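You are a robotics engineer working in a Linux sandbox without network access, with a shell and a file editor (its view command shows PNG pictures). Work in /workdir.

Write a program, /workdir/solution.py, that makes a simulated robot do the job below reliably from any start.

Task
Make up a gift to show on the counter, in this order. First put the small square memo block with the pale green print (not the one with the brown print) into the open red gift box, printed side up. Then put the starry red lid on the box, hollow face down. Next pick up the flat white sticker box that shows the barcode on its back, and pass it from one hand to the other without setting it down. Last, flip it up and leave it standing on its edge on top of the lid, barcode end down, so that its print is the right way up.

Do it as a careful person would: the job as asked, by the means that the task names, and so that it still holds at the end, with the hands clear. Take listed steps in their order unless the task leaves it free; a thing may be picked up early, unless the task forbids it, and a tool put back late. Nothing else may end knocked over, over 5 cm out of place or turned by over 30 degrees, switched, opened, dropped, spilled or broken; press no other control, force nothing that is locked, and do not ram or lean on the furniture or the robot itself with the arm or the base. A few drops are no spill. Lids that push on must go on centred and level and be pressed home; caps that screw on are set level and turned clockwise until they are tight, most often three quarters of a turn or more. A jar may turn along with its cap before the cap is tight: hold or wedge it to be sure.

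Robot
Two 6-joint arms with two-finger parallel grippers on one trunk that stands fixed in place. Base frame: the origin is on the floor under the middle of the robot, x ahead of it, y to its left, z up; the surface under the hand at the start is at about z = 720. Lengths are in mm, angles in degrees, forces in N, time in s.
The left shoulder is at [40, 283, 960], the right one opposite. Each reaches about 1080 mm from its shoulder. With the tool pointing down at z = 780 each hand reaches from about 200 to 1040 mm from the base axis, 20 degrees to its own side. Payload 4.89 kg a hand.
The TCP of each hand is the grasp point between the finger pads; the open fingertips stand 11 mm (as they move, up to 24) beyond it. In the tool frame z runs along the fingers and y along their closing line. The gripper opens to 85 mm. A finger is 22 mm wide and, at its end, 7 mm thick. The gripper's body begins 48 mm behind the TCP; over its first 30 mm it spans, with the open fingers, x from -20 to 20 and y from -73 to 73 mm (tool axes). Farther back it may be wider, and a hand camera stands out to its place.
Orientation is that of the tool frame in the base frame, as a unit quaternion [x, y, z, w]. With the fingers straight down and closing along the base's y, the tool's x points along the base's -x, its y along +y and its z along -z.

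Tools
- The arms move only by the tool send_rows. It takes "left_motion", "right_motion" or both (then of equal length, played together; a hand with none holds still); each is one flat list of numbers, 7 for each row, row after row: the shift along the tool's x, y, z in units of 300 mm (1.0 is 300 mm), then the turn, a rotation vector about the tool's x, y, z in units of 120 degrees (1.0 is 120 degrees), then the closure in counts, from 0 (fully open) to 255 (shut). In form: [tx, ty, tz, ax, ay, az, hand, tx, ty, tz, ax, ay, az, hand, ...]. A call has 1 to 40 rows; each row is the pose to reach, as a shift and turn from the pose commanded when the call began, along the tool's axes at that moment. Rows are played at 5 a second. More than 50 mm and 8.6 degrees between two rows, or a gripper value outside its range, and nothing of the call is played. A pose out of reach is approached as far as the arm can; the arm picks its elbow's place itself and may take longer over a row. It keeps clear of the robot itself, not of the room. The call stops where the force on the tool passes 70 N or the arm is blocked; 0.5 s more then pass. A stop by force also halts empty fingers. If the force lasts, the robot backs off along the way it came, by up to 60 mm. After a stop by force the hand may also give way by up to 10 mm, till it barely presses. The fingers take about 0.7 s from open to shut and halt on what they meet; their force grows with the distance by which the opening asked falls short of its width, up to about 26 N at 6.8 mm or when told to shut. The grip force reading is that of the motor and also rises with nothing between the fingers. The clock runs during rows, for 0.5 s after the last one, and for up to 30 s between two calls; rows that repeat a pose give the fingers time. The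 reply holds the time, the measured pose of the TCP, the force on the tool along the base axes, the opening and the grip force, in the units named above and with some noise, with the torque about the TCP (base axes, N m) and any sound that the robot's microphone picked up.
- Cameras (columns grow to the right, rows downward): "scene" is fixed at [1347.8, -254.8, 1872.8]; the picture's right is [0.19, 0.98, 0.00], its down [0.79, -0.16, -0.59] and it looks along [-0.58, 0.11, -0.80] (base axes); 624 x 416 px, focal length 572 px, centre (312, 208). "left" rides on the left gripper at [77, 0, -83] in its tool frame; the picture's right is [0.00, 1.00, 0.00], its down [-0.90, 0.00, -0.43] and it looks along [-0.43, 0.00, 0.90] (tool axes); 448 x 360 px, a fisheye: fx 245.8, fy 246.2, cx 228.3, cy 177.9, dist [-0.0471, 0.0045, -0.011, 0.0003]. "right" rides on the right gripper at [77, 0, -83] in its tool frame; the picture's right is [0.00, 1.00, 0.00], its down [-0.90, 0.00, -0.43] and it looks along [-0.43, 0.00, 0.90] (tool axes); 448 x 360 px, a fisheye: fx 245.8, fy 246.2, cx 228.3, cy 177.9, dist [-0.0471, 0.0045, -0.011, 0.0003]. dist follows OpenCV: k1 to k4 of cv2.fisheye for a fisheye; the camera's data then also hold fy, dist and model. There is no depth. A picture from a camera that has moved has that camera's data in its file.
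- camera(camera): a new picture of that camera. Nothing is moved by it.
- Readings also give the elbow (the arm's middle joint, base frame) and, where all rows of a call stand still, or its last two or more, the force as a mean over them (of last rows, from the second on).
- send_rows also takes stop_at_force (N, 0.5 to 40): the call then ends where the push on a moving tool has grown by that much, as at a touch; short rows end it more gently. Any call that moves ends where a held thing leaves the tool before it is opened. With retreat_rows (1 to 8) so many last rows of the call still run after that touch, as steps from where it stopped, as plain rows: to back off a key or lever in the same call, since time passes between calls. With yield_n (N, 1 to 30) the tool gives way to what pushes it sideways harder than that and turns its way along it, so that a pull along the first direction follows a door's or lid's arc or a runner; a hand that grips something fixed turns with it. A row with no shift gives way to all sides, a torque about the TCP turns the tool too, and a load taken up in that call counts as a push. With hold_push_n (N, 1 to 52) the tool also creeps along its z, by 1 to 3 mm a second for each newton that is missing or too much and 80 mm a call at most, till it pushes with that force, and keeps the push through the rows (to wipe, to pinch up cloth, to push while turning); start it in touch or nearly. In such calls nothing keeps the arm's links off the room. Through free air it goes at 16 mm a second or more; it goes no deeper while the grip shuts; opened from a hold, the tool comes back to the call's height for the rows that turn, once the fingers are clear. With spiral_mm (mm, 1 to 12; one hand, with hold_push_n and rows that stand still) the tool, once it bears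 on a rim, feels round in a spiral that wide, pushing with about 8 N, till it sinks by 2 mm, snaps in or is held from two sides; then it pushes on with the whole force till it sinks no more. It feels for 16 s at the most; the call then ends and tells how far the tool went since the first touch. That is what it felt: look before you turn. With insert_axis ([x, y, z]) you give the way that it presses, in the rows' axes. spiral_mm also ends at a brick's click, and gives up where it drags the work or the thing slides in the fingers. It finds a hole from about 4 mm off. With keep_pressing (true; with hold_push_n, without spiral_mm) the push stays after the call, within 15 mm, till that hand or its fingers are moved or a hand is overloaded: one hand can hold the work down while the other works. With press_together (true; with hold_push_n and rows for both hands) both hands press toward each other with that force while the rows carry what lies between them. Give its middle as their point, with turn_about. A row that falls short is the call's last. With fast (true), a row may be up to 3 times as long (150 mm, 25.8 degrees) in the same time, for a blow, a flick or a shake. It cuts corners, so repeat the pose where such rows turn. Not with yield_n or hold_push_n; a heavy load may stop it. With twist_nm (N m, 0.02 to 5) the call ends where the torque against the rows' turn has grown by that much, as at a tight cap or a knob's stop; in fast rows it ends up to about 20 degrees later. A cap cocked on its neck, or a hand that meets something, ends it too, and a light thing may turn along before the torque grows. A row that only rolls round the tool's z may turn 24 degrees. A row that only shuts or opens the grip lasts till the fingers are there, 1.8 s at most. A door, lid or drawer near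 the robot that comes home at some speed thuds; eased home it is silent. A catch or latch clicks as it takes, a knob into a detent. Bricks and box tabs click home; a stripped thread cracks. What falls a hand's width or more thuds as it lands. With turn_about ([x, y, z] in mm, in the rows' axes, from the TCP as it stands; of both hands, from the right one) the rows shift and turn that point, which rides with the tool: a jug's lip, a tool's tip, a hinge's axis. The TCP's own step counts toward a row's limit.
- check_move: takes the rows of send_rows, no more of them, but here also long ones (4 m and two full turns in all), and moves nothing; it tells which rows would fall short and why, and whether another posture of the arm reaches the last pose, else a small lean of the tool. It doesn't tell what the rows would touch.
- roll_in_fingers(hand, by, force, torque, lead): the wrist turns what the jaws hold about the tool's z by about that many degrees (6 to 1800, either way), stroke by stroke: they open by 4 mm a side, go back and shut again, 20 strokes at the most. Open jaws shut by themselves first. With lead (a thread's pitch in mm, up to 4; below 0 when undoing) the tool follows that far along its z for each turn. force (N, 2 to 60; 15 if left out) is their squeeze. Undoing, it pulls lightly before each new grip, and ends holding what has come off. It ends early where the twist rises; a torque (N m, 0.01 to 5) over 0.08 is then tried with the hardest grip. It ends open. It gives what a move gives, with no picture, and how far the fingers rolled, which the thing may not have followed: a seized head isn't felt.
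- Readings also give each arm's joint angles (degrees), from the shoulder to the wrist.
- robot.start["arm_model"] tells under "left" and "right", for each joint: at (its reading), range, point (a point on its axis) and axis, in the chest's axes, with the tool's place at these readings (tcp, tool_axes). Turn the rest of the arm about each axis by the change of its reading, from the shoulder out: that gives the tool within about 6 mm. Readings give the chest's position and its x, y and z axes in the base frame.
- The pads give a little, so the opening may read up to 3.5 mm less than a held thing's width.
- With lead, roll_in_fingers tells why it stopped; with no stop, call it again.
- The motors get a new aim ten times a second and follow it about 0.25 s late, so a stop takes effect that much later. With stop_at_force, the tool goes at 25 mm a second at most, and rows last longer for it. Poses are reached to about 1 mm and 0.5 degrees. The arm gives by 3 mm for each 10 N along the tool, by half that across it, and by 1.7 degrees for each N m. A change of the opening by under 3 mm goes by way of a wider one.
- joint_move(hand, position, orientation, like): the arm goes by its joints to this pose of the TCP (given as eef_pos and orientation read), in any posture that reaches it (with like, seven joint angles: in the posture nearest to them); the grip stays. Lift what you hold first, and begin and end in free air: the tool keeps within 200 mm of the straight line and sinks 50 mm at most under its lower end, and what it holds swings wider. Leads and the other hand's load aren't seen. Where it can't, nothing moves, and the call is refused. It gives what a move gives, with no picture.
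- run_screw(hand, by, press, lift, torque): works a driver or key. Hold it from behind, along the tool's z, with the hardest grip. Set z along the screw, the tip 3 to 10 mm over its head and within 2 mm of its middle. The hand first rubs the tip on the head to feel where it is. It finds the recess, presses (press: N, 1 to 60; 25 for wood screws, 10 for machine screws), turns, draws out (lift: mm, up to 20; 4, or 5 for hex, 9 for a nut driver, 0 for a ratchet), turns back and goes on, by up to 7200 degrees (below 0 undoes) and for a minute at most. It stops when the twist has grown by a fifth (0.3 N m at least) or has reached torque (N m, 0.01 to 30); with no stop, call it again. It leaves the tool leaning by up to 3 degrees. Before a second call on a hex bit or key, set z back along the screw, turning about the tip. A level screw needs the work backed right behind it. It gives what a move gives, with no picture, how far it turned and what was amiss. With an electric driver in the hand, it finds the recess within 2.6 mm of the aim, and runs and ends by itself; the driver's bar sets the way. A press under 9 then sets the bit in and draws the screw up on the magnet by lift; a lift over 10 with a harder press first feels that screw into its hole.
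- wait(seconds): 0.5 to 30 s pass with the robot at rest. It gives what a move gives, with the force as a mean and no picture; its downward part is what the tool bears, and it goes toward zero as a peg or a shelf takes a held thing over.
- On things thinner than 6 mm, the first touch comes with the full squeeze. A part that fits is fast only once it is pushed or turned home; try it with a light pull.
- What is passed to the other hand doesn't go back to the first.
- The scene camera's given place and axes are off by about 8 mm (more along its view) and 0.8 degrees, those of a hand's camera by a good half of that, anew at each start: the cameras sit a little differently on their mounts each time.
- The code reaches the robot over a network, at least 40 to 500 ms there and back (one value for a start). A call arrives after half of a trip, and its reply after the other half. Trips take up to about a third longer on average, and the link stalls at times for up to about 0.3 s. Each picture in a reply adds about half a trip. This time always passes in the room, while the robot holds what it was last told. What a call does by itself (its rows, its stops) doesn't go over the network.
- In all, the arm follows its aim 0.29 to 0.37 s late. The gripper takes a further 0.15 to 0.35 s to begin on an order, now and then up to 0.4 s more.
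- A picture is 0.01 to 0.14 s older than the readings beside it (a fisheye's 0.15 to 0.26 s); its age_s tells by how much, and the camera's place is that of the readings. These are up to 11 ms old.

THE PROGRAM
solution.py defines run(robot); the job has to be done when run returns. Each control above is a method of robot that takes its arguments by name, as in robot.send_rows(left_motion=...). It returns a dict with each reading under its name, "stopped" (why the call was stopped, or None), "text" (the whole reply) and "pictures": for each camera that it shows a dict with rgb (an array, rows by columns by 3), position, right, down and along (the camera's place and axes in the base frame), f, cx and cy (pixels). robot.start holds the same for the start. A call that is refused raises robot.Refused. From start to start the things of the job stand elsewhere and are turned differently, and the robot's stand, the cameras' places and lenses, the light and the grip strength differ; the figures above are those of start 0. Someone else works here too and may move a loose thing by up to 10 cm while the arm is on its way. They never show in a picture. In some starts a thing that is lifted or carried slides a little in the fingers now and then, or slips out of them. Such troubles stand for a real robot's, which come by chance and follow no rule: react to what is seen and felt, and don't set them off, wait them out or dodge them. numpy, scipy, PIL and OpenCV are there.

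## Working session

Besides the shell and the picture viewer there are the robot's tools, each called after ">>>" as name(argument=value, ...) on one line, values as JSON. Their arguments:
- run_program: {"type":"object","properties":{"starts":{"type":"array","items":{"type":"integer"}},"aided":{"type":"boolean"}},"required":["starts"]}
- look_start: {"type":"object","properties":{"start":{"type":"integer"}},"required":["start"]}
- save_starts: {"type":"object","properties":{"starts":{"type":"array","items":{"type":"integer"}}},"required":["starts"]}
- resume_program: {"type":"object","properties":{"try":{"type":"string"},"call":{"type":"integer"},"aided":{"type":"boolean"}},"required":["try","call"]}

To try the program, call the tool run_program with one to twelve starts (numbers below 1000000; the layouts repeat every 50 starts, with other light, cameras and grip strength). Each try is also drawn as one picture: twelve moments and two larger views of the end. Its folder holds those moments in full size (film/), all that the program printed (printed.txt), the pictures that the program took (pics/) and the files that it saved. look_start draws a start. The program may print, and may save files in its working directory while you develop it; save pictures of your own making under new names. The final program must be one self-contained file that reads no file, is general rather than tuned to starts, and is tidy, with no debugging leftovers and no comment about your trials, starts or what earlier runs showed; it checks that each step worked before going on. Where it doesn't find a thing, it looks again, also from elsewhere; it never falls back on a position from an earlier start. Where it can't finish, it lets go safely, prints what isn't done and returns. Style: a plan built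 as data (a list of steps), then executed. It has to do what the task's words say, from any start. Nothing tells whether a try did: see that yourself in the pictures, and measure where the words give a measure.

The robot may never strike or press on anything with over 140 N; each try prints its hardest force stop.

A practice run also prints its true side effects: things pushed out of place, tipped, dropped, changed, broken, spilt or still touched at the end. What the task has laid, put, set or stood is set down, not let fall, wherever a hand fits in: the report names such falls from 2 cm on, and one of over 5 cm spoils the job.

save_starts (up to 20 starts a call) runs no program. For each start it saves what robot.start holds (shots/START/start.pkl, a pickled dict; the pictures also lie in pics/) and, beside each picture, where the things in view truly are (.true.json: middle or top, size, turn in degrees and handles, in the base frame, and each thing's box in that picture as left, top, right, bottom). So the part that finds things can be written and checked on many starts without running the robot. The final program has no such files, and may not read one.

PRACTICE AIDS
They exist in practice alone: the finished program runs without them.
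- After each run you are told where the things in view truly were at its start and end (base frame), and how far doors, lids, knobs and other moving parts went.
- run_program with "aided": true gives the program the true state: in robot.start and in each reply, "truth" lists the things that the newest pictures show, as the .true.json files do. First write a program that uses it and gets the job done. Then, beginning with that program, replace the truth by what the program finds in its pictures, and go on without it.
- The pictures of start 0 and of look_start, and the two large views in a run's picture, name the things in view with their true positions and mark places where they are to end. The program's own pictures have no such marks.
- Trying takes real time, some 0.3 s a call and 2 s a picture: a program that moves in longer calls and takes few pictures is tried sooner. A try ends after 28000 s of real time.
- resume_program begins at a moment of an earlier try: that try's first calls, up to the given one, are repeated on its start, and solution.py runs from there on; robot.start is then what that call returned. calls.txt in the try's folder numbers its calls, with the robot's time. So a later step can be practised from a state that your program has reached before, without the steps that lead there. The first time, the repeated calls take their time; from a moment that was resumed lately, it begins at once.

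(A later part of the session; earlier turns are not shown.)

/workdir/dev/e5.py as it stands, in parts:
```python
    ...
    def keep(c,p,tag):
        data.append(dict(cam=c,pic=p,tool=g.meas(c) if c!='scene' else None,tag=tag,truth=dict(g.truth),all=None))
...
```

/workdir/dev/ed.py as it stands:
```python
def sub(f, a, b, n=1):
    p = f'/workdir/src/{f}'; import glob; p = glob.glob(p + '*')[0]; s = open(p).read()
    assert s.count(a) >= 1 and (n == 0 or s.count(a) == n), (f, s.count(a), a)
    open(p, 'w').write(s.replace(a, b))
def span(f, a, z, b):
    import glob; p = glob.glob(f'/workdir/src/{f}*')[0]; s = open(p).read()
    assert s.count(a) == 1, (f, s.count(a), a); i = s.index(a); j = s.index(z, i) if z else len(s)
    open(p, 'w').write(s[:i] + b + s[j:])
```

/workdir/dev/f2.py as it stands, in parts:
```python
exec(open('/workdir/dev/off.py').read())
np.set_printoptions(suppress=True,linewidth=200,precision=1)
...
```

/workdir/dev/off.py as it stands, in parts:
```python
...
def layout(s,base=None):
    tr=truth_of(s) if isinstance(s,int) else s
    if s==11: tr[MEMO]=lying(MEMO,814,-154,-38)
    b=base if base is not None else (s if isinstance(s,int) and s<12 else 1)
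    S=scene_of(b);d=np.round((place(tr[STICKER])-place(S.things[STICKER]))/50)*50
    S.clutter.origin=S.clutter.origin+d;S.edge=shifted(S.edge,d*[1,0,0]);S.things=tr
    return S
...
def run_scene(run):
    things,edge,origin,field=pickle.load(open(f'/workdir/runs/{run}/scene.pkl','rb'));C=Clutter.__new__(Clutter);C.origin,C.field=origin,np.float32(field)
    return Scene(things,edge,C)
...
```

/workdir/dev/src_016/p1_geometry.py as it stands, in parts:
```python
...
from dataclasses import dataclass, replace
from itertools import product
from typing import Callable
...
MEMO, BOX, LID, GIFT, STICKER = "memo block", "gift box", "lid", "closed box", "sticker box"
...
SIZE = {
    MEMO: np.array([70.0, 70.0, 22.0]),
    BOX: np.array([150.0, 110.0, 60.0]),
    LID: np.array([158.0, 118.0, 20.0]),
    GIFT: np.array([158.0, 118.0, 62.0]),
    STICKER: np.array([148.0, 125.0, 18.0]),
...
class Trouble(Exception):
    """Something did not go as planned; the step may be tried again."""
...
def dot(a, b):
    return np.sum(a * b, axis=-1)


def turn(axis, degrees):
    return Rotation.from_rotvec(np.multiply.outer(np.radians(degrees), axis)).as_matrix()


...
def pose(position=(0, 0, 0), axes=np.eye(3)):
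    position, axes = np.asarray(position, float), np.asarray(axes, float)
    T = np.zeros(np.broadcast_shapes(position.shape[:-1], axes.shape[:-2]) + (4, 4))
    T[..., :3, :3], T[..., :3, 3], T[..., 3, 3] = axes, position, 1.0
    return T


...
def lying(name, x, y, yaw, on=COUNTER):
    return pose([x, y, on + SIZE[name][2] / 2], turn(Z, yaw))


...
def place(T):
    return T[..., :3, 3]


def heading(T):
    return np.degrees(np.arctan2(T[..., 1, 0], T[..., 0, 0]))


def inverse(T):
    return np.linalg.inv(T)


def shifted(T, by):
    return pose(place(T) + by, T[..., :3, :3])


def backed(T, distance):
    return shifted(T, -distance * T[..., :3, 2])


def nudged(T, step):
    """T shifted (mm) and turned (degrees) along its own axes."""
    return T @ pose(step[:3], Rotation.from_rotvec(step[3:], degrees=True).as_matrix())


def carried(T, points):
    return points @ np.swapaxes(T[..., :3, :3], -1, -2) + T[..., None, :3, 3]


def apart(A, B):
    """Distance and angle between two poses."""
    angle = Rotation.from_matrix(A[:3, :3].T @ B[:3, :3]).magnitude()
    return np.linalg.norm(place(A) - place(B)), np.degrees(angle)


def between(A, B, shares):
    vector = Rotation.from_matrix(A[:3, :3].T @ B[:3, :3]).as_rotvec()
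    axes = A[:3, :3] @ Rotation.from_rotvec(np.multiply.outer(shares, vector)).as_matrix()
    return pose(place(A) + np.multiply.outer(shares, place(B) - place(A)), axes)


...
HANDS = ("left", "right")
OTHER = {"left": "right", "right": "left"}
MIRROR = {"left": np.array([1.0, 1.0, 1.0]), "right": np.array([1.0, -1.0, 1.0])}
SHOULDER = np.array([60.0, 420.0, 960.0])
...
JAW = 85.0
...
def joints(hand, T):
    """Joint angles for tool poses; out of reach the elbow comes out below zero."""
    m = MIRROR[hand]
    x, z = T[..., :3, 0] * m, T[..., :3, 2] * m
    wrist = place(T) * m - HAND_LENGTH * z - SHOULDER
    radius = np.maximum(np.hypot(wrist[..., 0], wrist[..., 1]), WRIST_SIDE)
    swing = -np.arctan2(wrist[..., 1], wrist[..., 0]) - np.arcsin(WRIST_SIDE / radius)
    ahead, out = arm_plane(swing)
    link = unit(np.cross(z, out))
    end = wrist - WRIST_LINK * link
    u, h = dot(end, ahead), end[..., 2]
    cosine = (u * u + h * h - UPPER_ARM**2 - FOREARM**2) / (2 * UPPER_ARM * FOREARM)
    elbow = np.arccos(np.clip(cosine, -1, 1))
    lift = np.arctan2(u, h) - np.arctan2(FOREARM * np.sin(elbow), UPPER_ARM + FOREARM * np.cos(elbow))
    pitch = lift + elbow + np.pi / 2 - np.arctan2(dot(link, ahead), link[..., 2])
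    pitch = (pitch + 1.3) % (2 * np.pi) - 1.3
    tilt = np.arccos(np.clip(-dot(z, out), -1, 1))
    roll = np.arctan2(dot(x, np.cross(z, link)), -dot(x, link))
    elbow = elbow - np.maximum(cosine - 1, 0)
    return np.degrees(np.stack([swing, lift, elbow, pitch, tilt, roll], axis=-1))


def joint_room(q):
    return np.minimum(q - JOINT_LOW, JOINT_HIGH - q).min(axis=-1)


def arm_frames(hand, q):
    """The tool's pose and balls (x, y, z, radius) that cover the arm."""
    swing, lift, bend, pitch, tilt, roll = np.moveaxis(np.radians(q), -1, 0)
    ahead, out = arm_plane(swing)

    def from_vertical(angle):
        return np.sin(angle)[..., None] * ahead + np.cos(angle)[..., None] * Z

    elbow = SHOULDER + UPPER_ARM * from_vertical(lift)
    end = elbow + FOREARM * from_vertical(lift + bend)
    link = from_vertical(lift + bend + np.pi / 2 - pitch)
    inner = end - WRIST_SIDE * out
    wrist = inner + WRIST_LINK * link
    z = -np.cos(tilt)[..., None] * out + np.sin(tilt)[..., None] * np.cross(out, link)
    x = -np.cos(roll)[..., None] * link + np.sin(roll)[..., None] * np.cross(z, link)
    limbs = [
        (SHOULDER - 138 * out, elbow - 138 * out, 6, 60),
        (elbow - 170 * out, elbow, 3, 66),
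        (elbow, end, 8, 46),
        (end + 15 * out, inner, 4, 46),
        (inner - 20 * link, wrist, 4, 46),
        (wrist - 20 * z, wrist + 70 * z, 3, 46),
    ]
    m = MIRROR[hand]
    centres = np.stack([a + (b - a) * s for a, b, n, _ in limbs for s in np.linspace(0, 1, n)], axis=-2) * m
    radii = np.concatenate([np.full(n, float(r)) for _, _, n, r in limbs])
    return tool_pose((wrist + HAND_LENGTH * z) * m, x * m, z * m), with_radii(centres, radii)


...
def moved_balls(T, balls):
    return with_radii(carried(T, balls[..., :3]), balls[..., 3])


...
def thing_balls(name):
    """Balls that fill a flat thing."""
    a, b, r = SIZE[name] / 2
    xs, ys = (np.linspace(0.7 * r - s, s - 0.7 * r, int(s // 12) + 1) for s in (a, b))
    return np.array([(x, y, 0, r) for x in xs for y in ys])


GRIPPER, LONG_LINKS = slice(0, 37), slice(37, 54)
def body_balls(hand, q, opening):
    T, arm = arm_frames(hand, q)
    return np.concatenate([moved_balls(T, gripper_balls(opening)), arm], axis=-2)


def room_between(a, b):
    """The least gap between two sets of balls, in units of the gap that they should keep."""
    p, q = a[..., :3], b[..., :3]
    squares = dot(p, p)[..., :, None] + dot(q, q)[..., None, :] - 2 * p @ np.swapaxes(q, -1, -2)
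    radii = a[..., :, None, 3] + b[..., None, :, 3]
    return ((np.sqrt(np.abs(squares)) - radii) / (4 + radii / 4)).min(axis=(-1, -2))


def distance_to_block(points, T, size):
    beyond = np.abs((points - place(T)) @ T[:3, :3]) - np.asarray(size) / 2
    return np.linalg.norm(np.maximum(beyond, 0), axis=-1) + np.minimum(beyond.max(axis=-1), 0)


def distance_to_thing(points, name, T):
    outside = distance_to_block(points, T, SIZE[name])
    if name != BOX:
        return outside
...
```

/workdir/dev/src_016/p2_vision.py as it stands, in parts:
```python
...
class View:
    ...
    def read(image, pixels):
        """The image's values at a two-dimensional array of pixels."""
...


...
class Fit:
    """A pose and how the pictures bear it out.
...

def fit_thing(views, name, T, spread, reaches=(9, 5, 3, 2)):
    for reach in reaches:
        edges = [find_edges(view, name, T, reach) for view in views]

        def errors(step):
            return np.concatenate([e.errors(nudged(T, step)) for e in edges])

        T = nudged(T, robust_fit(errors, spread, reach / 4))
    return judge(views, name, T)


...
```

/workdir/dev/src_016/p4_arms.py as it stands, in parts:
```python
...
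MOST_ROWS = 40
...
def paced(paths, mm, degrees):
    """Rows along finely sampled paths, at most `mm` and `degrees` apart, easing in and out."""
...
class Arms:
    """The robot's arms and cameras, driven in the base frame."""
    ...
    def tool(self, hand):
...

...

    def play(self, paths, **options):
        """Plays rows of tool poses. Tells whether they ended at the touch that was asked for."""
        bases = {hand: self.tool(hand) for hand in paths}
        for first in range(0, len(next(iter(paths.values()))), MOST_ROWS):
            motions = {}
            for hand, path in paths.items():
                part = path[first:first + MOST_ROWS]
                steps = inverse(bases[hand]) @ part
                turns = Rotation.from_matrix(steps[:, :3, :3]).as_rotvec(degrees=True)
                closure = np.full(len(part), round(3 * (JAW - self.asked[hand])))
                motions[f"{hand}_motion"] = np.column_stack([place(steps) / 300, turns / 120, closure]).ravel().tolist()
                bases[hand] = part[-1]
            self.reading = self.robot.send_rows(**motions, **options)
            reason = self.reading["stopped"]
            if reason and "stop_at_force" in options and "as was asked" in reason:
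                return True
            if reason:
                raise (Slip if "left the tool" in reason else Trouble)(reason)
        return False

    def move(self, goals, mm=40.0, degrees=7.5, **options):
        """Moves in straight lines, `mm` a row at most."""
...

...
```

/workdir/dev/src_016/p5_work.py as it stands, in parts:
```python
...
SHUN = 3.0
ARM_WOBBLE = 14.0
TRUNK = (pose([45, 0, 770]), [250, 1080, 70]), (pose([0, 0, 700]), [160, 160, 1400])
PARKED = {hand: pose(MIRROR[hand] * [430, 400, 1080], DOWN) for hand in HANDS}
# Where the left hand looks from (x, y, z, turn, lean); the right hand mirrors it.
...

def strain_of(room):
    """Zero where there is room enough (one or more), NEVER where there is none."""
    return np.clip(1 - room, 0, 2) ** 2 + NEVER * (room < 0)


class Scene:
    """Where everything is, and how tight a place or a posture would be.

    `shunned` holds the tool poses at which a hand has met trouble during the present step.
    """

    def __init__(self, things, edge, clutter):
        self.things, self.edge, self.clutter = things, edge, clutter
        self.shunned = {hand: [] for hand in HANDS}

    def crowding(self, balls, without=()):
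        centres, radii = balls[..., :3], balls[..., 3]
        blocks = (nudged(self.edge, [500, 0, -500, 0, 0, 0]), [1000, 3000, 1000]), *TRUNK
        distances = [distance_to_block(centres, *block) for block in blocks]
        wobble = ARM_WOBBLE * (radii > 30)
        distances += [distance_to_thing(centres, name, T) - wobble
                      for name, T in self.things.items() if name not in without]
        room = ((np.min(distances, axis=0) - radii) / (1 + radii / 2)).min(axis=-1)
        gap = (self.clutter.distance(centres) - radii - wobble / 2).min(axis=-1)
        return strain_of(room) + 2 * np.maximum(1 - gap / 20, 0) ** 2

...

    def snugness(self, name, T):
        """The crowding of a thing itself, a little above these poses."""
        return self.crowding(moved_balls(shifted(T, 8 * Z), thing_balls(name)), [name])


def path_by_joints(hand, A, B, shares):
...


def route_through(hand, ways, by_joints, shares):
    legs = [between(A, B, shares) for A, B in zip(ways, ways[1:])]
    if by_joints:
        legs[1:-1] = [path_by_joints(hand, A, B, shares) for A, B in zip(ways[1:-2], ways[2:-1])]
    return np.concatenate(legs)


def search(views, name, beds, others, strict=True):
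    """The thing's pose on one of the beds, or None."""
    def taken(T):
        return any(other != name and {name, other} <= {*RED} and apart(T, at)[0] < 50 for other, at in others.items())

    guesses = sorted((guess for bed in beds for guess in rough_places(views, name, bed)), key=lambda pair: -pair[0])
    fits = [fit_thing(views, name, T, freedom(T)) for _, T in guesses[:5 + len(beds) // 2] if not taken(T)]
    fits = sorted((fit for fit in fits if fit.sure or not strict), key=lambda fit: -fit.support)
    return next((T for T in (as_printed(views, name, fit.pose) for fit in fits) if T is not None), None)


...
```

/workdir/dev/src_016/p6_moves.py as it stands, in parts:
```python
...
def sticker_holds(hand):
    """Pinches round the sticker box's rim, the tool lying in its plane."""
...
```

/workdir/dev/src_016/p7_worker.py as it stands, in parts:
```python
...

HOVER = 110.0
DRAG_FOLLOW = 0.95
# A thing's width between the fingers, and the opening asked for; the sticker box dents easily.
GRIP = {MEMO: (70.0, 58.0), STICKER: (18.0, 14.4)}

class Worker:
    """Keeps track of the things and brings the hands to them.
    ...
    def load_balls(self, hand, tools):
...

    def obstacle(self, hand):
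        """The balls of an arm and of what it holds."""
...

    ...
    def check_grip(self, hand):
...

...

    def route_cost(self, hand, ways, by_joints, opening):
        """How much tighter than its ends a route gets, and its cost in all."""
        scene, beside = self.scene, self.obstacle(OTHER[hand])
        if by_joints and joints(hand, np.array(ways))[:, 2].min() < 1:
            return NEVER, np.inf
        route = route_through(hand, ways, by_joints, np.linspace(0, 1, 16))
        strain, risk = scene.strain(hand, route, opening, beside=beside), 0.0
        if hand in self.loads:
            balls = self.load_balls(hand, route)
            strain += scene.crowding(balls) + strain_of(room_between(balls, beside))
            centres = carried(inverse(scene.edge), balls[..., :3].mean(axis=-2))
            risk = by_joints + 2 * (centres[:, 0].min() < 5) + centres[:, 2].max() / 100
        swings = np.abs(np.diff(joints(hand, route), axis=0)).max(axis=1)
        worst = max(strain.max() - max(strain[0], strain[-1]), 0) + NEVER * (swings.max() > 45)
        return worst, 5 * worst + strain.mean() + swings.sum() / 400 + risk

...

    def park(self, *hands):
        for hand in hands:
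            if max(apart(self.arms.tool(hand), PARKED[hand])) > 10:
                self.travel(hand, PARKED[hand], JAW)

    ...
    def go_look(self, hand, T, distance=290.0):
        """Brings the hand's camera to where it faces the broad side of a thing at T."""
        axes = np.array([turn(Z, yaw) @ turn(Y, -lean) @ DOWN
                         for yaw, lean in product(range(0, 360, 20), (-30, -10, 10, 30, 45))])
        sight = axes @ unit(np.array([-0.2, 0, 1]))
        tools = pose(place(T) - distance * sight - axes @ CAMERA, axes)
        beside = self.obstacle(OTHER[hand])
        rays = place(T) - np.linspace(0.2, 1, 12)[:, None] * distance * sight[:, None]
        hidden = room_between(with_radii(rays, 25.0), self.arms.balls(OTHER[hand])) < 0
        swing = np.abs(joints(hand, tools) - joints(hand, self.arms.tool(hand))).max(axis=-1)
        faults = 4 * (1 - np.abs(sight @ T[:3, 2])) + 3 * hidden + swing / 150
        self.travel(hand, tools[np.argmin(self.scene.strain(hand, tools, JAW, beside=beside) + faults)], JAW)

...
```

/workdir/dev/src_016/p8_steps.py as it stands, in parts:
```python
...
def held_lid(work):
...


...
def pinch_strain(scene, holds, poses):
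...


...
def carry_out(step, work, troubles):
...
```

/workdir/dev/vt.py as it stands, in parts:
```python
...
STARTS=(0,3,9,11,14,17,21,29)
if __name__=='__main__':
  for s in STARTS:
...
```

```bash
cd /workdir; export OMP_NUM_THREADS=1; cat > /tmp/e6.py <<'E'
exec(open('/workdir/dev/ed.py').read())
span('p1','    limbs = [','    m = MIRROR[hand]\n    centres','''    limbs = [
        (SHOULDER - 138 * out, elbow - 138 * out, 6, 68),
        (elbow - 175 * out, elbow, 3, 74),
        (elbow, end, 8, 53),
        (end + 20 * out, inner, 4, 53),
        (inner - 22 * link, wrist, 4, 53),
        (wrist - 22 * z, wrist + 70 * z, 3, 53),
    ]
''')
sub('p1','"""The tool\'s pose and balls (x, y, z, radius) that cover the arm."""','"""The tool\'s pose and balls (x, y, z, radius) that cover the arm with some to spare."""')
span('p1','def room_between','def distance_to_block','''def room_between(a, b, wary=0.0):
    """The least gap between two sets of balls, in units of the gap that they should keep."""
    p, q = a[..., :3], b[..., :3]
    squares = dot(p, p)[..., :, None] + dot(q, q)[..., None, :] - 2 * p @ np.swapaxes(q, -1, -2)
    radii = a[..., :, None, 3] + b[..., None, :, 3]
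    wanted = 4 + radii / 4 + np.asarray(wary)[..., None, None]
    return ((np.sqrt(np.abs(squares)) - radii) / wanted).min(axis=(-1, -2))


''')
sub('p4','ARM_WOBBLE = 14.0\n','''ARM_WOBBLE = 6.0
OWN_ARM_GAP = np.array([0.0, 0.0, 0.0, 18.0])
''')
span('p4','def strain_of','class Scene','''def strain_of(room):
    """Zero where there is room enough (one or more), rising steeply to NEVER where there is none."""
    return (1 / np.clip(room, 1 / 11, 1) - 1) ** 2 + np.clip(1 - 11 * room, 0, 40)


''')
span('p4','    def crowding','    def snugness','''    def crowding(self, balls, without=(), wary=0.0):
        """How near the balls are to the room; `wary` widens the gap that they should keep."""
        centres, radii, wary = balls[..., :3], balls[..., 3], np.asarray(wary)
        blocks = (nudged(self.edge, [500, 0, -500, 0, 0, 0]), [1000, 3000, 1000]), *TRUNK
        distances = [distance_to_block(centres, *block) for block in blocks]
        distances += [distance_to_thing(centres, name, T) - ARM_WOBBLE * (radii > 30)
                      for name, T in self.things.items() if name not in without]
        room = ((np.min(distances, axis=0) - radii) / (1 + radii / 2 + wary[..., None])).min(axis=-1)
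        gap = (self.clutter.distance(centres) - radii).min(axis=-1) - wary / 2
        return strain_of(room) + 2 * np.maximum(1 - gap / 20, 0) ** 2

    def strain(self, hand, T, opening, without=(), beside=None, wary=0.0):
        """How near tool poses bring the arm to its limits, the room and the balls `beside` it."""
        q = joints(hand, T)
        strain = strain_of(joint_room(q) / 12)
        for spot in self.shunned[hand]:
            strain += SHUN * np.exp(-np.sum(((T - spot) / [0.4, 0.4, 0.4, 70]) ** 2, axis=(-1, -2)))
        able = strain < NEVER
        opening, wary = (np.broadcast_to(value, able.shape)[able] for value in (opening, wary))
        balls = body_balls(hand, q[able], opening)
        extra = strain_of(room_between(balls[:, GRIPPER] + OWN_ARM_GAP, balls[:, LONG_LINKS]))
        extra += self.crowding(balls, without, wary)
        if beside is not None:
            extra += strain_of(room_between(balls, beside, wary))
        strain[able] += extra
        return strain

''')
span('p4','    def play(self','            self.reading = self.robot.send_rows','''    def rows(self, hand, base, path):
        steps = inverse(base) @ path
        turns = Rotation.from_matrix(steps[:, :3, :3]).as_rotvec(degrees=True)
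        closure = np.full(len(path), round(3 * (JAW - self.asked[hand])))
        return {f"{hand}_motion": np.column_stack([place(steps) / 300, turns / 120, closure]).ravel().tolist()}

    def can_follow(self, hand, path):
        """Whether the robot itself expects to reach all along the path."""
        picks = np.linspace(0, len(path) - 1, min(len(path), MOST_ROWS)).round().astype(int)
        return "fall short" not in self.robot.check_move(**self.rows(hand, self.tool(hand), path[picks]))["text"]

    def play(self, paths, **options):
        """Plays rows of tool poses. Tells whether they ended at the touch that was asked for."""
        bases = {hand: self.tool(hand) for hand in paths}
        for first in range(0, len(next(iter(paths.values()))), MOST_ROWS):
            motions = {}
            for hand, path in paths.items():
                part = path[first:first + MOST_ROWS]
                motions.update(self.rows(hand, bases[hand], part))
                bases[hand] = part[-1]
''')
span('p4','def route_through','def search','''def routes(hand, start, goal):
    """Finely sampled routes that keep within the joints' ranges, each with the effort it takes."""
    def stages(T):
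        return [shifted(backed(T, back), up * Z) for back, up in STAGES]

    found, shares = [], np.linspace(0, 1, 80)
    for first, last, via, by_joints in product(stages(start), stages(goal), (0, 1), (0, 1)):
        ways = [start, first, *[PARKED[hand]] * via, last, goal]
        legs = [path_by_joints(hand, A, B, shares) if by_joints and 0 < index < len(ways) - 2 else between(A, B, shares)
                for index, (A, B) in enumerate(zip(ways, ways[1:]))]
        route = np.concatenate(legs)
        q = joints(hand, route)
        swings = np.abs(np.diff(q, axis=0)).max(axis=1)
        if swings.max() < 10 and joint_room(q).min() > min(joint_room(q[[0, -1]]).min(), 3) - 1:
            found.append((swings.sum() / 400, by_joints, route))
    return found


''')
sub('p4','PARKED = {','''# How far a route may first draw the tool back and lift it, and likewise at its end.
STAGES = [(0, 0), (0, 80), (0, 180), (0, 300), (90, 0), (90, 170)]
PARKED = {''')
span('p7','    def route_cost','    def park','''    def tightness(self, hand, route, opening):
        """The worst and the mean strain on a route, apart from that which its ends bring with them."""
        scene, beside = self.scene, self.obstacle(OTHER[hand])
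        tools = np.concatenate([route[:1], paced({hand: route}, 18, 4)[hand]])
        gone = np.arange(len(tools))
        wary = WARY * np.clip(np.minimum(gone, gone[::-1]) / 8 - 0.25, 0, 1)
        strain = scene.strain(hand, tools, opening, beside=beside, wary=wary)
        if hand in self.loads:
            balls, links = self.load_balls(hand, tools), body_balls(hand, joints(hand, tools), 0 * wary)[:, LONG_LINKS]
            strain += scene.crowding(balls, wary=wary) + strain_of(room_between(balls, beside, wary))
            strain += strain_of(room_between(balls, links))
        excess = np.maximum(strain - np.maximum(strain[0] * (gone < 9), strain[-1] * (gone[::-1] < 9)), 0)
        return excess.max(), excess.mean()

    def freest_routes(self, hand, goal, opening):
        """Yields routes to the goal with their tightness, the best first."""
        def effort(swing, by_joints, route):
            if hand not in self.loads:
                return swing
            middles = carried(inverse(self.scene.edge), place(route @ self.loads[hand][1]))
            return swing + by_joints + 2 * (middles[:, 0].min() < 5) + middles[:, 2].max() / 100

        found = routes(hand, self.arms.tool(hand), goal)
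        waiting = [(effort(*option), index, None) for index, option in enumerate(found)]
        while waiting:
            cost, index, worst = waiting.pop(waiting.index(min(waiting)))
            route = found[index][-1]
            if worst is not None:
                yield worst, route
                continue
            worst, mean = self.tightness(hand, route, opening)
            if worst < TIGHTEST_ROUTE:
                waiting.append((cost + 3 * worst + 3 * mean, index, worst))

    def travel(self, hand, goal, opening=None):
        """Takes the hand to the goal by the freest of several routes."""
        arms, mm = self.arms, 25 if hand in self.loads else 42
        for worst, route in islice(self.freest_routes(hand, goal, max(arms.opening(hand), opening or 0)), 6):
            stride = mm / np.clip(worst, 1, 3)
            rows = paced({hand: route}, stride, min(stride / 5, 7.5))
            LOG("route", hand, worst, len(rows[hand]))
            if arms.can_follow(hand, rows[hand]):
                break
        else:
            self.scene.shunned[hand].append(goal)
            raise Trouble(f"no free way for the {hand} hand")
        if opening is not None:
            arms.asked[hand] = opening
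        arms.play(rows)
        distance, angle = apart(arms.tool(hand), goal)
        if distance > 6 or angle > 3:
            raise Trouble(f"the {hand} hand fell short")
        if hand in self.loads:
            self.check_grip(hand)

''')
sub('p7','HOVER = 110.0\n','HOVER = 110.0\nWARY = 28.0\nTIGHTEST_ROUTE = 20.0\n')
sub('p7','self.scene.strain(hand, tools, JAW, beside=beside) + faults)], JAW)','self.scene.strain(hand, tools, JAW, beside=beside, wary=WARY) + faults)], JAW)')
sub('p1','from itertools import product','from itertools import islice, product')
E
python /tmp/e6.py
cat > dev/mock.py <<'E'
exec(open('/workdir/dev/off.py').read())
import os
np.set_printoptions(suppress=True,linewidth=200,precision=1)
VERB=os.environ.get('V')
def err(*a): pass
def rand_layout(seed):
    rng=np.random.default_rng(seed);o=np.r_[rng.choice([-50,0,50],2),0]
    tr={STICKER:shifted(lying(STICKER,641,230,0),o)}
    blocks=[(shifted(lying(LID,910,-370,-93),o),[200,140,70]),(shifted(lying(LID,965,375,0),o),[111,58,270]),(shifted(lying(LID,855,370,0),o),[60,90,30]),(shifted(lying(LID,1078,-230,0),o),[70,70,22])]
    for n,lo,hi in ((BOX,(660,-140),(880,130)),(LID,(630,-450),(860,-100)),(MEMO,(740,-220),(980,150))):
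        while True:
            T=shifted(lying(n,*rng.uniform(lo,hi),rng.uniform(0,360)),o)
            p=moved_balls(T,thing_balls(n) if n!=BOX else thing_balls(LID))[:,:3]*[1,1,0]+[0,0,730]
            if all(distance_to_block(p,B,s).min()>32 for B,s in blocks+[(t,SIZE[k]) for k,t in tr.items()]) and p[:,0].min()>575+o[0]: break
        tr[n]=T
    return tr
class Rob:
    class Refused(Exception): pass
    start={}
def gaps(a,b): return (np.linalg.norm(a[...,:,None,:3]-b[...,None,:,:3],axis=-1)-a[...,:,None,3]-b[...,None,:,3])
def simulate(s):
    S=layout(s) if s<30 else layout(rand_layout(s),s%12)
    for r in sorted(glob.glob(f'/workdir/runs/*_start{s}/scene.pkl'))[-1:] if s<30 else (): S=run_scene(r.split('/')[-2])
    o=np.round((place(S.things[STICKER])-[641,230,729])/50)*50
    true=[(pose(np.add(c,o),turn(Z,y)),sz) for c,sz,y in (((910,-370,755),(200,140,70),-93),((965,375,855),(111,58,270),0),((730,665,835),(430,300,230),90),((730,665,950),(450,345,24),90),((855,370,736),(60,90,32),0),((1078,-230,731),(70,70,22),0))]
    if os.environ.get('MOVE'):
        rng=np.random.default_rng(s)
        while True:
            T=shifted(S.things[STICKER],turn(Z,rng.uniform(0,360))@X*rng.uniform(40,100))@pose(axes=turn(Z,rng.uniform(-1,1)*float(os.environ['MOVE'])))
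            if S.snugness(STICKER,shifted(T,10*Z))<.1 and place(T)[0]>place(S.edge)[0]+70: S.things[STICKER]=T;break
    st=dict(T={h:PARKED[h] for h in HANDS},w={h:85. for h in HANDS},rows=0,acts=[]);M={}
    def LOG(*a):
        if a[0]=='route' and a[2]>1: st['acts'].append(f'[route{a[1][0]}{a[2]:.1f}]')
    Arms.tool=lambda a,h:st['T'][h];Arms.opening=lambda a,h:st['w'][h];Arms.can_follow=lambda *a:True
    def note(k,v,lim,*more):
        v=float(np.min(v));M[k]=min(M.get(k,1e9),v)
        if VERB and v<lim: print('    ',k,round(v),*more)
    def play(a,paths,**k):
        n=len(next(iter(paths.values())));st['rows']+=n+3
        B={};L={}
        for h in HANDS:
            P=paths.get(h,np.repeat(st['T'][h][None],n,0))
            prev=np.concatenate([st['T'][h][None],P[:-1]])
            if h in paths:
                w=a.asked[h];st['w'][h]=70 if w==58 else 18 if w==14.4 else w
                d=np.array([apart(x,y) for x,y in zip(prev,P)]).max(0)
                if d[0]>50 or d[1]>8.6: st['acts'].append(f'BIGROW{d}')
            F=np.concatenate([between(x,y,np.array([1/3,2/3,1])) for x,y in zip(prev,P)])
            q=joints(h,F);B[h]=body_balls(h,q,np.full(len(F),st['w'][h]));B[h][:,37:,3]-=7
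            L[h]=np.concatenate([B[h],W.load_balls(h,F)],axis=1) if h in W.loads else B[h]
            st['T'][h]=P[-1]
            if h not in paths: continue
            at=(h,place(P[0]),place(P[-1]))
            note('jnt',joint_room(q),5,*at)
            note('clut',[(distance_to_block(L[h][...,:3],*b)-L[h][...,3]).min() for b in true],10,*at)
            note('cnt',distance_to_block(B[h][:,32:,:3],nudged(S.edge,[500,0,-500,0,0,0]),[1000,3000,1000])-B[h][:,32:,3],20,*at)
            note('own',gaps(B[h][:,GRIPPER],B[h][:,LONG_LINKS]),35,*at)
            note('thg',[1e3]+[(distance_to_thing(B[h][:,37:,:3],n,T)-B[h][:,37:,3]).min() for n,T in S.things.items()],25,*at)
        G=gaps(B['left'],B['right']);note('link',min(G[:,37:].min(),G[:,:,37:].min()),30,list(paths));note('hand',G[:,:37,:37].min(),4,list(paths))
        return False
    Arms.play=play;Arms.look=lambda a,c,cover=():[None]*len(c)
    Arms.wrench=lambda a,about:np.array([0,0,10.*(place(held_lid(W))[2]<about[2]-1),0,0,0])
    def td(w,h,goal,early): w.arms.move({h:goal},4)
    Worker.touch_down=td;Worker.squeezing=lambda w:True
    g=globals();g['LOG']=LOG;g['fit_thing']=lambda v,n,T,*a,**k:Fit(T,1,50,100);g['judge']=lambda v,n,T:Fit(T,1,50,100)
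    g['search']=lambda v,n,*a,**k:S.things[n];g['as_printed']=lambda v,n,T:T;Worker.follow_sticker=lambda w,h:None
    def ez(moves,what):
        m=_ez(moves,what);st['acts'].append(f"{m.holds.name[:3]}-{m.kind}{''.join(h[0] for h in m.holds.grips) if len(m.holds.grips)==1 else ''}{'N' if any(o[m.index]==0 for o in m.holds.openings.values()) else ''}:{m.strain:.1f}")
        if VERB: print(what,round(m.strain,2),m.kind,{h:(place(g),g[:3,2].round(2),g[:3,0].round(2)) for h,(g,o) in m.holds.way(m.index).items()},place(m.target),heading(m.target))
        return m
    g['easiest']=ez
    W=Worker(Rob);W.scene=S;t=time.time();ok=True
    for step in PLAN[1:]:
        if os.environ.get('FROM') and 'sticker' not in step.title and 'hands' not in step.title:
            if BOX in S.things: b=S.things.pop(BOX);S.things={GIFT:lying(GIFT,*place(b)[:2],heading(b)),STICKER:S.things[STICKER]}
            continue
        if not carry_out(step,W,(Trouble,)): ok=False;break
        for v in S.shunned.values(): v.clear()
    print(s,'OK' if ok else 'FAIL',f"e{place(S.edge)[0]:.0f} t{st['rows']/5:.0f} cpu{time.time()-t:.0f}",' '.join(f'{k}{v:.0f}' for k,v in M.items()),'|',' '.join(st['acts']),flush=True)
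_ez=easiest
if __name__=='__main__':
    for a in sys.argv[1:]:
        for s in (range(*map(int,a.split(':'))) if ':' in a else [int(a)]): simulate(s)
E
V=1 python dev/mock.py 11 13 2>&1 | sed 's/array//g' | cut -c1-300
```

```text
take the memo block 0.64 put {'right': (([0. , 0. , 9.3]), ([ 0.,  0., -1.]), ([-1.,  0.,  0.]))} [668.6 -96.8 733. ] 15.828473061650817
bring the lid to the box 0.2 put {'left': (([101.7,   0. ,   7.7]), ([-0.4,  0. , -0.9]), ([-0.9,  0. ,  0.4])), 'right': (([-101.7,    0. ,    7.7]), ([ 0.4, -0. , -0.9]), ([ 0.9, -0. ,  0.4]))} [668.6 -96.8 772. ] 115.82847306165081
press the lid 0.08 press {'right': (([ 0.,  0., 50.]), ([ 0.,  0., -1.]), ([0.9, 0.5, 0. ]))} [668.6 -96.8 751. ] 115.82847306165081
take the sticker box 5.15 slide {'right': (([-0. ,  0. , 30.9]), ([-0.1,  0.5, -0.9]), ([ 0.2, -0.8, -0.5]))} [531.  340.2 729. ] -0.023357632713572093
take the sticker box 0.72 pinch {'left': (([-42. ,  53.5,   0. ]), ([ 0.5, -0.9,  0. ]), ([-0.9, -0.5,  0. ]))} [531.  340.2 729. ] -0.023357632713572093
     jnt 3 left [462.3 440.  729. ] [489.  393.7 729. ]
     jnt 3 left [489.  393.7 729. ] [489.  393.7 729. ]
     jnt 3 left [489.  393.7 729. ] [489.  393.7 729. ]
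     jnt 3 left [489.  393.7 731.8] [489.  393.7 779. ]
     clut -5 left [489.  393.7 731.8] [489.  393.7 779. ]
pass the sticker box 1.51 pass {'left': (([-42. ,  53.5,  -0. ]), ([ 0.5, -0.9, -0. ]), ([-0.9, -0.5, -0. ])), 'right': (([-59.,   0.,   0.]), ([ 1., -0.,  0.]), ([-0., -1.,  0.]))} [750.   0. 930.] 59.99999999999999
     jnt 3 left [487.9 393.8 784.5] [682.7  -9.6 930. ]
     clut -12 left [487.9 393.8 784.5] [682.7  -9.6 930. ]
pass the sticker box 1.51 pass {'left': (([-42. ,  53.5,  -0. ]), ([ 0.5, -0.9, -0. ]), ([-0.9, -0.5, -0. ])), 'right': (([-59.,   0.,   0.]), ([ 1., -0.,  0.]), ([-0., -1.,  0.]))} [750.   0. 930.] 59.99999999999999
11 OK e510 t233 cpu49 jnt3 clut-12 cnt20 own40 thg41 link42 hand16 | mem-putr:0.6 lid-put:0.2 clo-pressr:0.1 sti-slider:5.2 sti-pinchl:0.7 sti-pass:1.5 sti-pass:1.5
take the memo block 0.88 put {'right': (([-3.3,  0. , 12.4]), ([ 0.4,  0. , -0.9]), ([-0.9,  0. , -0.4]))} [788.2  89.7 733. ] -4.31306324331189
bring the lid to the box 7.67 nudge {'left': (([ 0., 54., 34.]), ([ 0.,  0., -1.]), ([ 1., -0.,  0.]))} [815.   62.9 750. ] 105.68693675668811
bring the lid to the box 4.11 slide {'right': (([ 0.,  0., 29.]), ([ 0.,  0., -1.]), ([-0.7, -0.7,  0. ]))} [ 771.6 -130.9  730. ] 105.75900513369125
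bring the lid to the box 1.05 put {'left': (([99.6, 15.3, 18.4]), ([-0.2, -0.7, -0.7]), ([-0. ,  0.7, -0.7])), 'right': (([-100.9,    0. ,    7.1]), ([ 0.3, -0. , -0.9]), ([ 0.9, -0. ,  0.3]))} [815.   62.9 772. ] 105.68693675668811
     cnt 19 left [729.9 -39.2 777. ] [729.9 -39.2 748.4]
     cnt 19 left [730.1 -39.8 748.4] [731.5 -44.9 748.4]
     cnt 19 left [731.5 -44.9 748.4] [731.5 -44.9 748.4]
     clut 6 left [771.4 161.9 790.7] [771.4 161.9 861.4]
press the lid 0.13 press {'right': (([ 5.7,  0. , 52.2]), ([ 0.3, -0. , -1. ]), ([ 1. , -0. ,  0.3]))} [815.   62.9 751. ] 105.68693675668811
     clut 6 left [771.4 161.9 875.6] [ 430.  400. 1080.]
take the sticker box 6.01 slide {'right': (([-2.9,  4.9, 30.2]), ([-0.1,  0.2, -1. ]), ([ 0.5, -0.8, -0.3]))} [579.  299.4 729. ] 0.15099964171846622
take the sticker box 2.04 pinch {'right': (([-59., -21.,   0.]), ([0.7, 0.7, 0. ]), ([ 0.7, -0.7, -0. ]))} [579.  299.4 729. ] 0.15099964171846622
     jnt 3 right [588.7 295.6 860.3] [474.2 232.2 729. ]
     jnt 3 right [475.4 233.4 729. ] [481.3 239.3 729. ]
     jnt 4 right [482.4 240.4 729. ] [520.1 278.2 729. ]
pass the sticker box 1.3 pass {'right': (([-59., -21.,  -0.]), ([ 0.7,  0.7, -0. ]), ([ 0.7, -0.7, -0. ])), 'left': (([-59.,  21.,   0.]), ([ 1. , -0.3,  0. ]), ([ 0.3,  1. , -0. ]))} [798.   0. 930.] 15.000000000000002
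pass the sticker box 1.3 pass {'right': (([-59., -21.,  -0.]), ([ 0.7,  0.7, -0. ]), ([ 0.7, -0.7, -0. ])), 'left': (([-59.,  21.,   0.]), ([ 1. , -0.3,  0. ]), ([ 0.3,  1. , -0. ]))} [798.   0. 930.] 14.999999999999998
13 OK e558 t269 cpu84 jnt3 clut6 cnt19 own53 thg62 link58 hand5 | mem-putr:0.9 gif-nudgel:7.7 lid-slider:4.1 lid-putN:1.1 clo-pressr:0.1 sti-slider:6.0 sti-pinchr:2.0 sti-pass:1.3 sti-pass:1.3Traceback (most recent call last):
  File "/tmp/e6.py", line 22, in <module>
    sub('p4','ARM_WOBBLE = 14.0\n','''ARM_WOBBLE = 6.0
    ~~~^^^^^^^^^^^^^^^^^^^^^^^^^^^^^^^^^^^^^^^^^^^^^^^
    OWN_ARM_GAP = np.array([0.0, 0.0, 0.0, 18.0])
    ^^^^^^^^^^^^^^^^^^^^^^^^^^^^^^^^^^^^^^^^^^^^^
    ''')
    ^^^^
  File "<string>", line 3, in sub
AssertionError: ('p4', 0, 'ARM_WOBBLE = 14.0\n')
```

```bash
cd /workdir; export OMP_NUM_THREADS=1; python - <<'E'
s=open('/tmp/e6.py').read()
head,rest=s.split("sub('p4','ARM_WOBBLE",1)
rest="sub('p4','ARM_WOBBLE"+rest
rest=rest.replace("('p4',","('p5',").replace("span('p5','    def play(self'","span('p4','    def play(self'")
open('/tmp/e6b.py','w').write("exec(open('/workdir/dev/ed.py').read())\n"+rest)
E
python /tmp/e6b.py && V=1 python dev/mock.py 11 13 2>&1 | sed 's/array//g' | cut -c1-300
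```

```text
take the memo block 16.27 put {'right': (([0. , 0. , 9.3]), ([ 0.,  0., -1.]), ([-1.,  0.,  0.]))} [668.6 -96.8 733. ] 15.828473061650817
bring the lid to the box 0.01 put {'left': (([100.9,   0. ,   7.1]), ([-0.3,  0. , -0.9]), ([-0.9,  0. ,  0.3])), 'right': (([-100.9,    0. ,    7.1]), ([ 0.3, -0. , -0.9]), ([ 0.9, -0. ,  0.3]))} [668.6 -96.8 772. ] 115.82847306165081
press the lid 0.05 press {'right': (([ 0.,  0., 50.]), ([ 0.,  0., -1.]), ([0.9, 0.5, 0. ]))} [668.6 -96.8 751. ] 115.82847306165081
take the sticker box 8.65 slide {'left': (([ 0. ,  0. , 30.9]), ([ 0. ,  0.5, -0.9]), ([-0. , -0.9, -0.5]))} [531.  380.2 729. ] -0.023357632713572093
     clut -8 left [589.8 182.  759.9] [527.9 390.7 759.9]
     clut -8 left [527.9 390.7 762.2] [527.9 390.7 779.9]
     clut -7 left [527.9 387.  786.4] [527.9 345.7 857.9]
take the sticker box 0.98 pinch {'left': (([-42. ,  53.5,   0. ]), ([ 0.5, -0.9,  0. ]), ([-0.9, -0.5,  0. ]))} [531.  380.2 729. ] -0.023357632713572093
     clut 10 left [527.9 345.7 872. ] [456.5 490.  729. ]
     clut -45 left [489.  433.7 731.8] [489.  433.7 779. ]
pass the sticker box 1.8 pass {'left': (([-42. ,  53.5,  -0. ]), ([ 0.5, -0.9, -0. ]), ([-0.9, -0.5, -0. ])), 'right': (([-59.,   0.,   0.]), ([ 1., -0.,  0.]), ([-0., -1.,  0.]))} [750.  50. 960.] 59.99999999999999
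     clut -45 left [488.3 433.3 782.8] [682.7  40.4 960. ]
pass the sticker box 1.8 pass {'left': (([-42. ,  53.5,  -0. ]), ([ 0.5, -0.9, -0. ]), ([-0.9, -0.5, -0. ])), 'right': (([-59.,   0.,   0.]), ([ 1., -0.,  0.]), ([-0., -1.,  0.]))} [750.  50. 960.] 59.99999999999999
11 OK e510 t255 cpu37 jnt7 clut-45 cnt20 own42 thg31 link42 hand16 | mem-putr:16.3 lid-put:0.0 clo-pressr:0.1 sti-slidel:8.6 sti-pinchl:1.0 BIGROW[41.8  8.7] BIGROW[50.1  4.4] sti-pass:1.8 [routel7.2] sti-pass:1.8 BIGROW[38.5  9.8]
take the memo block 20.17 shift {'right': (([-3.3,  0. , 12.4]), ([ 0.4,  0. , -0.9]), ([-0.9,  0. , -0.4]))} [760.  -52.8 731. ] -93.13271999999984
take the memo block 16.27 put {'right': (([0. , 0. , 9.3]), ([ 0.,  0., -1.]), ([-1.,  0.,  0.]))} [788.2  89.7 733. ] -14.313063243311875
bring the lid to the box 7.69 nudge {'left': (([ 0., 54., 34.]), ([ 0.,  0., -1.]), ([ 1., -0.,  0.]))} [815.   62.9 750. ] 105.68693675668811
bring the lid to the box 4.11 slide {'right': (([ 0.,  0., 29.]), ([ 0.,  0., -1.]), ([-0.7, -0.7,  0. ]))} [ 771.6 -130.9  730. ] 105.75900513369125
bring the lid to the box 1.05 put {'left': (([99.6, 15.3, 18.4]), ([-0.2, -0.7, -0.7]), ([-0. ,  0.7, -0.7])), 'right': (([-100.9,    0. ,    7.1]), ([ 0.3, -0. , -0.9]), ([ 0.9, -0. ,  0.3]))} [815.   62.9 772. ] 105.68693675668811
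     cnt 19 left [729.9 -39.2 777. ] [729.9 -39.2 748.4]
     cnt 19 left [730.1 -39.8 748.4] [731.5 -44.9 748.4]
     cnt 19 left [731.5 -44.9 748.4] [731.5 -44.9 748.4]
     clut 6 left [771.4 161.9 790.7] [771.4 161.9 861.4]
press the lid 0.13 press {'right': (([ 5.7,  0. , 52.2]), ([ 0.3, -0. , -1. ]), ([ 1. , -0. ,  0.3]))} [815.   62.9 751. ] 105.68693675668811
     clut 6 left [771.4 161.9 876.6] [ 430.  400. 1080.]
take the sticker box 25.69 slide {'left': (([ 0. ,  0. , 30.9]), ([ 0.1,  0.5, -0.9]), ([-0.2, -0.8, -0.5]))} [579.  419.4 729. ] 0.15099964171846622
     clut -35 left [639.7 181.1 759.9] [575.8 432.1 759.9]
     clut -36 left [575.8 432.1 762.2] [575.8 432.1 779.9]
     clut -36 left [574.8 428.4 786.4] [564.3 388.6 857.9]
take the sticker box 4.39 pinch {'left': (([-42. ,  53.5,   0. ]), ([ 0.5, -0.9,  0. ]), ([-0.9, -0.5,  0. ]))} [579.  419.4 729. ] 0.15099964171846622
     clut 0 left [559.2 389.  866.3] [504.2 529.  729. ]
     jnt 4 left [510. 519. 729.] [536.9 472.8 729. ]
     jnt 4 left [536.9 472.8 729. ] [536.9 472.8 729. ]
     jnt 4 left [536.9 472.8 729. ] [536.9 472.8 729. ]
     jnt 4 left [536.9 472.8 731.8] [536.9 472.8 779. ]
     clut -68 left [536.9 472.8 731.8] [536.9 472.8 779. ]
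pass the sticker box 1.73 pass {'left': (([-42. ,  53.5,  -0. ]), ([ 0.5, -0.9, -0. ]), ([-0.9, -0.5, -0. ])), 'right': (([-59., -21.,   0.]), ([1. , 0.3, 0. ]), ([-0.3,  1. ,  0. ]))} [798. -50. 960.] 29.999999999999996
     jnt 4 left [535.5 471.9 782.8] [734.9 -24.7 960. ]
     clut -73 left [535.5 471.9 782.8] [734.9 -24.7 960. ]
pass the sticker box 1.73 pass {'left': (([-42. ,  53.5,  -0. ]), ([ 0.5, -0.9, -0. ]), ([-0.9, -0.5, -0. ])), 'right': (([-59., -21.,   0.]), ([1. , 0.3, 0. ]), ([-0.3,  1. ,  0. ]))} [798. -50. 960.] 29.999999999999996
13 OK e558 t337 cpu79 jnt4 clut-73 cnt19 own65 thg62 link50 hand31 | mem-shiftr:20.2 mem-putr:16.3 gif-nudgel:7.7 lid-slider:4.1 BIGROW[37.9  9.1] lid-putN:1.1 clo-pressr:0.1 sti-slidel:25.7 BIGROW[51.3  5.8] sti-pinchl:4.4 sti-pass:1.7 [routel10.2] sti-pass:1.7
```

```bash
cd /workdir; export OMP_NUM_THREADS=1; grep -h "Move(.*pinch" runs/01[456]*/log.txt | sed 's/.*Move//' | cut -c1-170; cat > /tmp/t14.py <<'E'
exec(open('/workdir/dev/off.py').read())
np.set_printoptions(suppress=True,linewidth=200,precision=1)
class NoC:
    def distance(s,p): return np.full(p.shape[:-1],500.)
for e in (510,560,610):
    S=Scene({},pose([e,0,720]),NoC())
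    for hand in HANDS:
        H=sticker_holds(hand);ys=np.arange(0,341,40)
        poses=np.array([lying(STICKER,e+OVER_EDGE,y,0) for y in ys])
        t=pinch_strain(S,H,poses)
        print(e,hand,t.min(0))
        for j in (3,6,8):
            i=t[:,j].argmin();g=H.grips[hand][i];print('      ',ys[j],place(g),g[:3,2],joints(hand,poses[j]@g).round(),joints(hand,backed(poses[j]@g,65)).round())
E
python /tmp/t14.py
```

```text
(0.86,pinch,sticker box,{'right': ('[[-42.0, -53.5, 0.0] h-45.0 z[0.71, 0.71, 0.0]]', 44.0)},[[578.2, 312.1, 729.0] h-0.5 z[0.0, 0.0, 1.0]])
(0.30,pinch,sticker box,{'left': ('[[-59.0, 42.0, 0.0] h-135.0 z[0.71, -0.71, 0.0]]', 44.0)},[[527.3, 382.3, 729.0] h-10.7 z[0.0, 0.0, 1.0]])
(0.21,pinch,sticker box,{'right': ('[[-59.0, -42.0, 0.0] h-45.0 z[0.71, 0.71, 0.0]]', 44.0)},[[630.6, 321.0, 729.0] h0.4 z[0.0, 0.0, 1.0]])
(0.21,pinch,sticker box,{'right': ('[[-59.0, -42.0, 0.0] h-45.0 z[0.71, 0.71, 0.0]]', 44.0)},[[633.5, 317.5, 729.0] h-0.2 z[0.0, 0.0, 1.0]])
(0.85,pinch,sticker box,{'right': ('[[-42.0, -53.5, 0.0] h-45.0 z[0.71, 0.71, 0.0]]', 44.0)},[[580.1, 311.1, 729.0] h-1.1 z[0.0, 0.0, 1.0]])
(0.09,pinch,sticker box,{'right': ('[[-42.0, -53.5, 0.0] h150.0 z[0.5, 0.87, 0.0]]', 44.0)},[[629.0, 340.8, 729.0] h-7.0 z[0.0, 0.0, 1.0]])
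(0.22,pinch,sticker box,{'right': ('[[-59.0, -42.0, 0.0] h-45.0 z[0.71, 0.71, 0.0]]', 44.0)},[[630.5, 319.5, 729.0] h0.3 z[0.0, 0.0, 1.0]])
(0.86,pinch,sticker box,{'right': ('[[-42.0, -53.5, 0.0] h-45.0 z[0.71, 0.71, 0.0]]', 44.0)},[[580.9, 309.2, 729.0] h-1.1 z[0.0, 0.0, 1.0]])
(0.29,pinch,sticker box,{'right': ('[[-59.0, -42.0, 0.0] h-45.0 z[0.71, 0.71, 0.0]]', 44.0)},[[628.0, 312.3, 729.0] h-1.2 z[0.0, 0.0, 1.0]])
(1.23,pinch,sticker box,{'right': ('[[-42.0, -53.5, 0.0] h-45.0 z[0.71, 0.71, 0.0]]', 44.0)},[[578.0, 306.6, 729.0] h-7.0 z[0.0, 0.0, 1.0]])
(0.90,pinch,sticker box,{'right': ('[[-59.0, -42.0, 0.0] h-45.0 z[0.71, 0.71, 0.0]]', 44.0)},[[582.8, 318.7, 729.0] h-0.2 z[0.0, 0.0, 1.0]])
(0.92,pinch,sticker box,{'right': ('[[-42.0, -53.5, 0.0] h-45.0 z[0.71, 0.71, 0.0]]', 44.0)},[[576.0, 309.8, 729.0] h-0.2 z[0.0, 0.0, 1.0]])
(0.69,pinch,sticker box,{'left': ('[[-42.0, -53.5, 0.0] h165.0 z[0.26, 0.97, 0.0]]', 44.0)},[[530.5, 185.7, 729.0] h-7.0 z[0.0, 0.0, 1.0]])
(0.98,pinch,sticker box,{'right': ('[[-42.0, -53.5, 0.0] h150.0 z[0.5, 0.87, 0.0]]', 44.0)},[[582.9, 307.3, 729.0] h-2.1 z[0.0, 0.0, 1.0]])
(0.47,pinch,sticker box,{'right': ('[[-42.0, -53.5, 0.0] h150.0 z[0.5, 0.87, 0.0]]', 44.0)},[[576.4, 341.8, 729.0] h-2.4 z[0.0, 0.0, 1.0]])
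(0.14,pinch,sticker box,{'right': ('[[-59.0, -42.0, 0.0] h-45.0 z[0.71, 0.71, 0.0]]', 44.0)},[[631.0, 341.3, 729.0] h-0.5 z[0.0, 0.0, 1.0]])
(0.60,pinch,sticker box,{'left': ('[[-42.0, -53.5, 0.0] h165.0 z[0.26, 0.97, 0.0]]', 44.0)},[[529.9, 171.6, 729.0] h-7.4 z[0.0, 0.0, 1.0]])
(0.93,pinch,sticker box,{'right': ('[[-42.0, -53.5, 0.0] h150.0 z[0.5, 0.87, 0.0]]', 44.0)},[[582.9, 308.9, 729.0] h-0.5 z[0.0, 0.0, 1.0]])
(0.98,pinch,sticker box,{'right': ('[[-59.0, -42.0, 0.0] h-45.0 z[0.71, 0.71, 0.0]]', 44.0)},[[583.9, 307.7, 729.0] h-0.5 z[0.0, 0.0, 1.0]])
(0.30,pinch,sticker box,{'right': ('[[-42.0, -53.5, 0.0] h-45.0 z[0.71, 0.71, 0.0]]', 44.0)},[[629.2, 309.6, 729.0] h-1.9 z[0.0, 0.0, 1.0]])
(0.54,pinch,sticker box,{'left': ('[[-42.0, -53.5, 0.0] h165.0 z[0.26, 0.97, 0.0]]', 44.0)},[[528.3, 170.3, 729.0] h-5.8 z[0.0, 0.0, 1.0]])
510 left [106.2 106.3 107.2 105.4 101.6 101.4 103.3 100.4 100.5]
       120 [ 21.  -53.5   0. ] [0.5 0.9 0. ] [ 45.  68.  69.  47. 165. -90.] [ 50.  72.  61.  42. 160. -90.]
       240 [-59. -42.   0.] [ 0.9 -0.5  0. ] [-10.  93. 125. -52.  50.  90.] [-31. 105. 131. -35.  29.  90.]
       320 [-42.   53.5   0. ] [ 0.5 -0.9  0. ] [-51.  52. 130.  92.  21. -90.] [-61.  52. 129.  91.  31. -90.]
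510 right [106.2 104.9 104.6 104.7 104.7 105.8 103.4 103.3 103.3]
       120 [-59.   0.   0.] [ 0.7 -0.7  0. ] [ 61.  78.  47.  34. 164.  90.] [ 66.  83.  34.  27. 159.  90.]
       240 [-59.  21.   0.] [0.7 0.7 0. ] [ 51.  85.  77. 251.  96. -90.] [ 52.  82.  88. 261.  97. -90.]
       320 [-59. -42.   0.] [0.7 0.7 0. ] [ 52.  85.  74. 249.  97. -90.] [ 53.  83.  85. 258.  98. -90.]
560 left [105.5 105.  104.9 105.9 107.  105.7 100.1 101.4 100.6]
       120 [-21.  -53.5   0. ] [0.5 0.9 0. ] [ 45.  69.  68.  47. 165. -90.] [ 50.  72.  60.  42. 160. -90.]
       240 [-42.  -53.5   0. ] [0.3 1.  0. ] [ 36.  64.  80.  54. 159.  90.] [ 41.  67.  72.  49. 154.  90.]
       320 [-59.  21.   0.] [ 1. -0.  0.] [-15.  92. 124. -53.  75.  90.] [-23. 102. 130. -39.  67.  90.]
560 right [105.5 105.9 105.8 106.6 102.8 101.9  62.6  50.3  42.8]
       120 [-59. -42.   0.] [ 1.  -0.3  0. ] [ 55.  87.  68. 245. 160. -90.] [ 61.  86.  69. 246. 166. -90.]
       240 [-59.  42.   0.] [0.7 0.7 0. ] [ 48.  87.  68. 245.  93. -90.] [ 49.  84.  81. 255.  94. -90.]
       320 [-59. -42.   0.] [0.7 0.7 0. ] [ 48.  87.  69. 246.  93. -90.] [ 49.  84.  82. 255.  94. -90.]
610 left [105.5 104.4 105.2 105.4 103.7 106.2 105.1 102.4 106.7]
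       120 [-59.  21.   0.] [0.9 0.5 0. ] [ 37.  82.  88. 261. 157.  90.] [ 45.  82.  89. 261. 165.  90.]
       240 [ 21.  -53.5   0. ] [0.3 1.  0. ] [ 31.  72.  61.  42. 164. -90.] [ 35.  76.  51.  37. 160. -90.]
       320 [ -0.  -53.5   0. ] [0.7 0.7 0. ] [ 24.  83.  86. 259. 159.  90.] [ 31.  83.  87. 259. 166.  90.]
610 right [105.5 107.4 102.5 100.1  80.6  26.7   1.    1.    1.1]
       120 [-59.  21.   0.] [1.  0.3 0. ] [ 47.  85.  76. 250. 122. -90.] [ 51.  83.  84. 257. 126. -90.]
       240 [-59.  42.   0.] [0.7 0.7 0. ] [ 45.  89.  62. 241.  90. -90.] [ 45.  85.  76. 251.  90. -90.]
       320 [-59. -42.   0.] [0.7 0.7 0. ] [ 45.  88.  63. 241.  90. -90.] [ 45.  85.  77. 251.  90. -90.]
```

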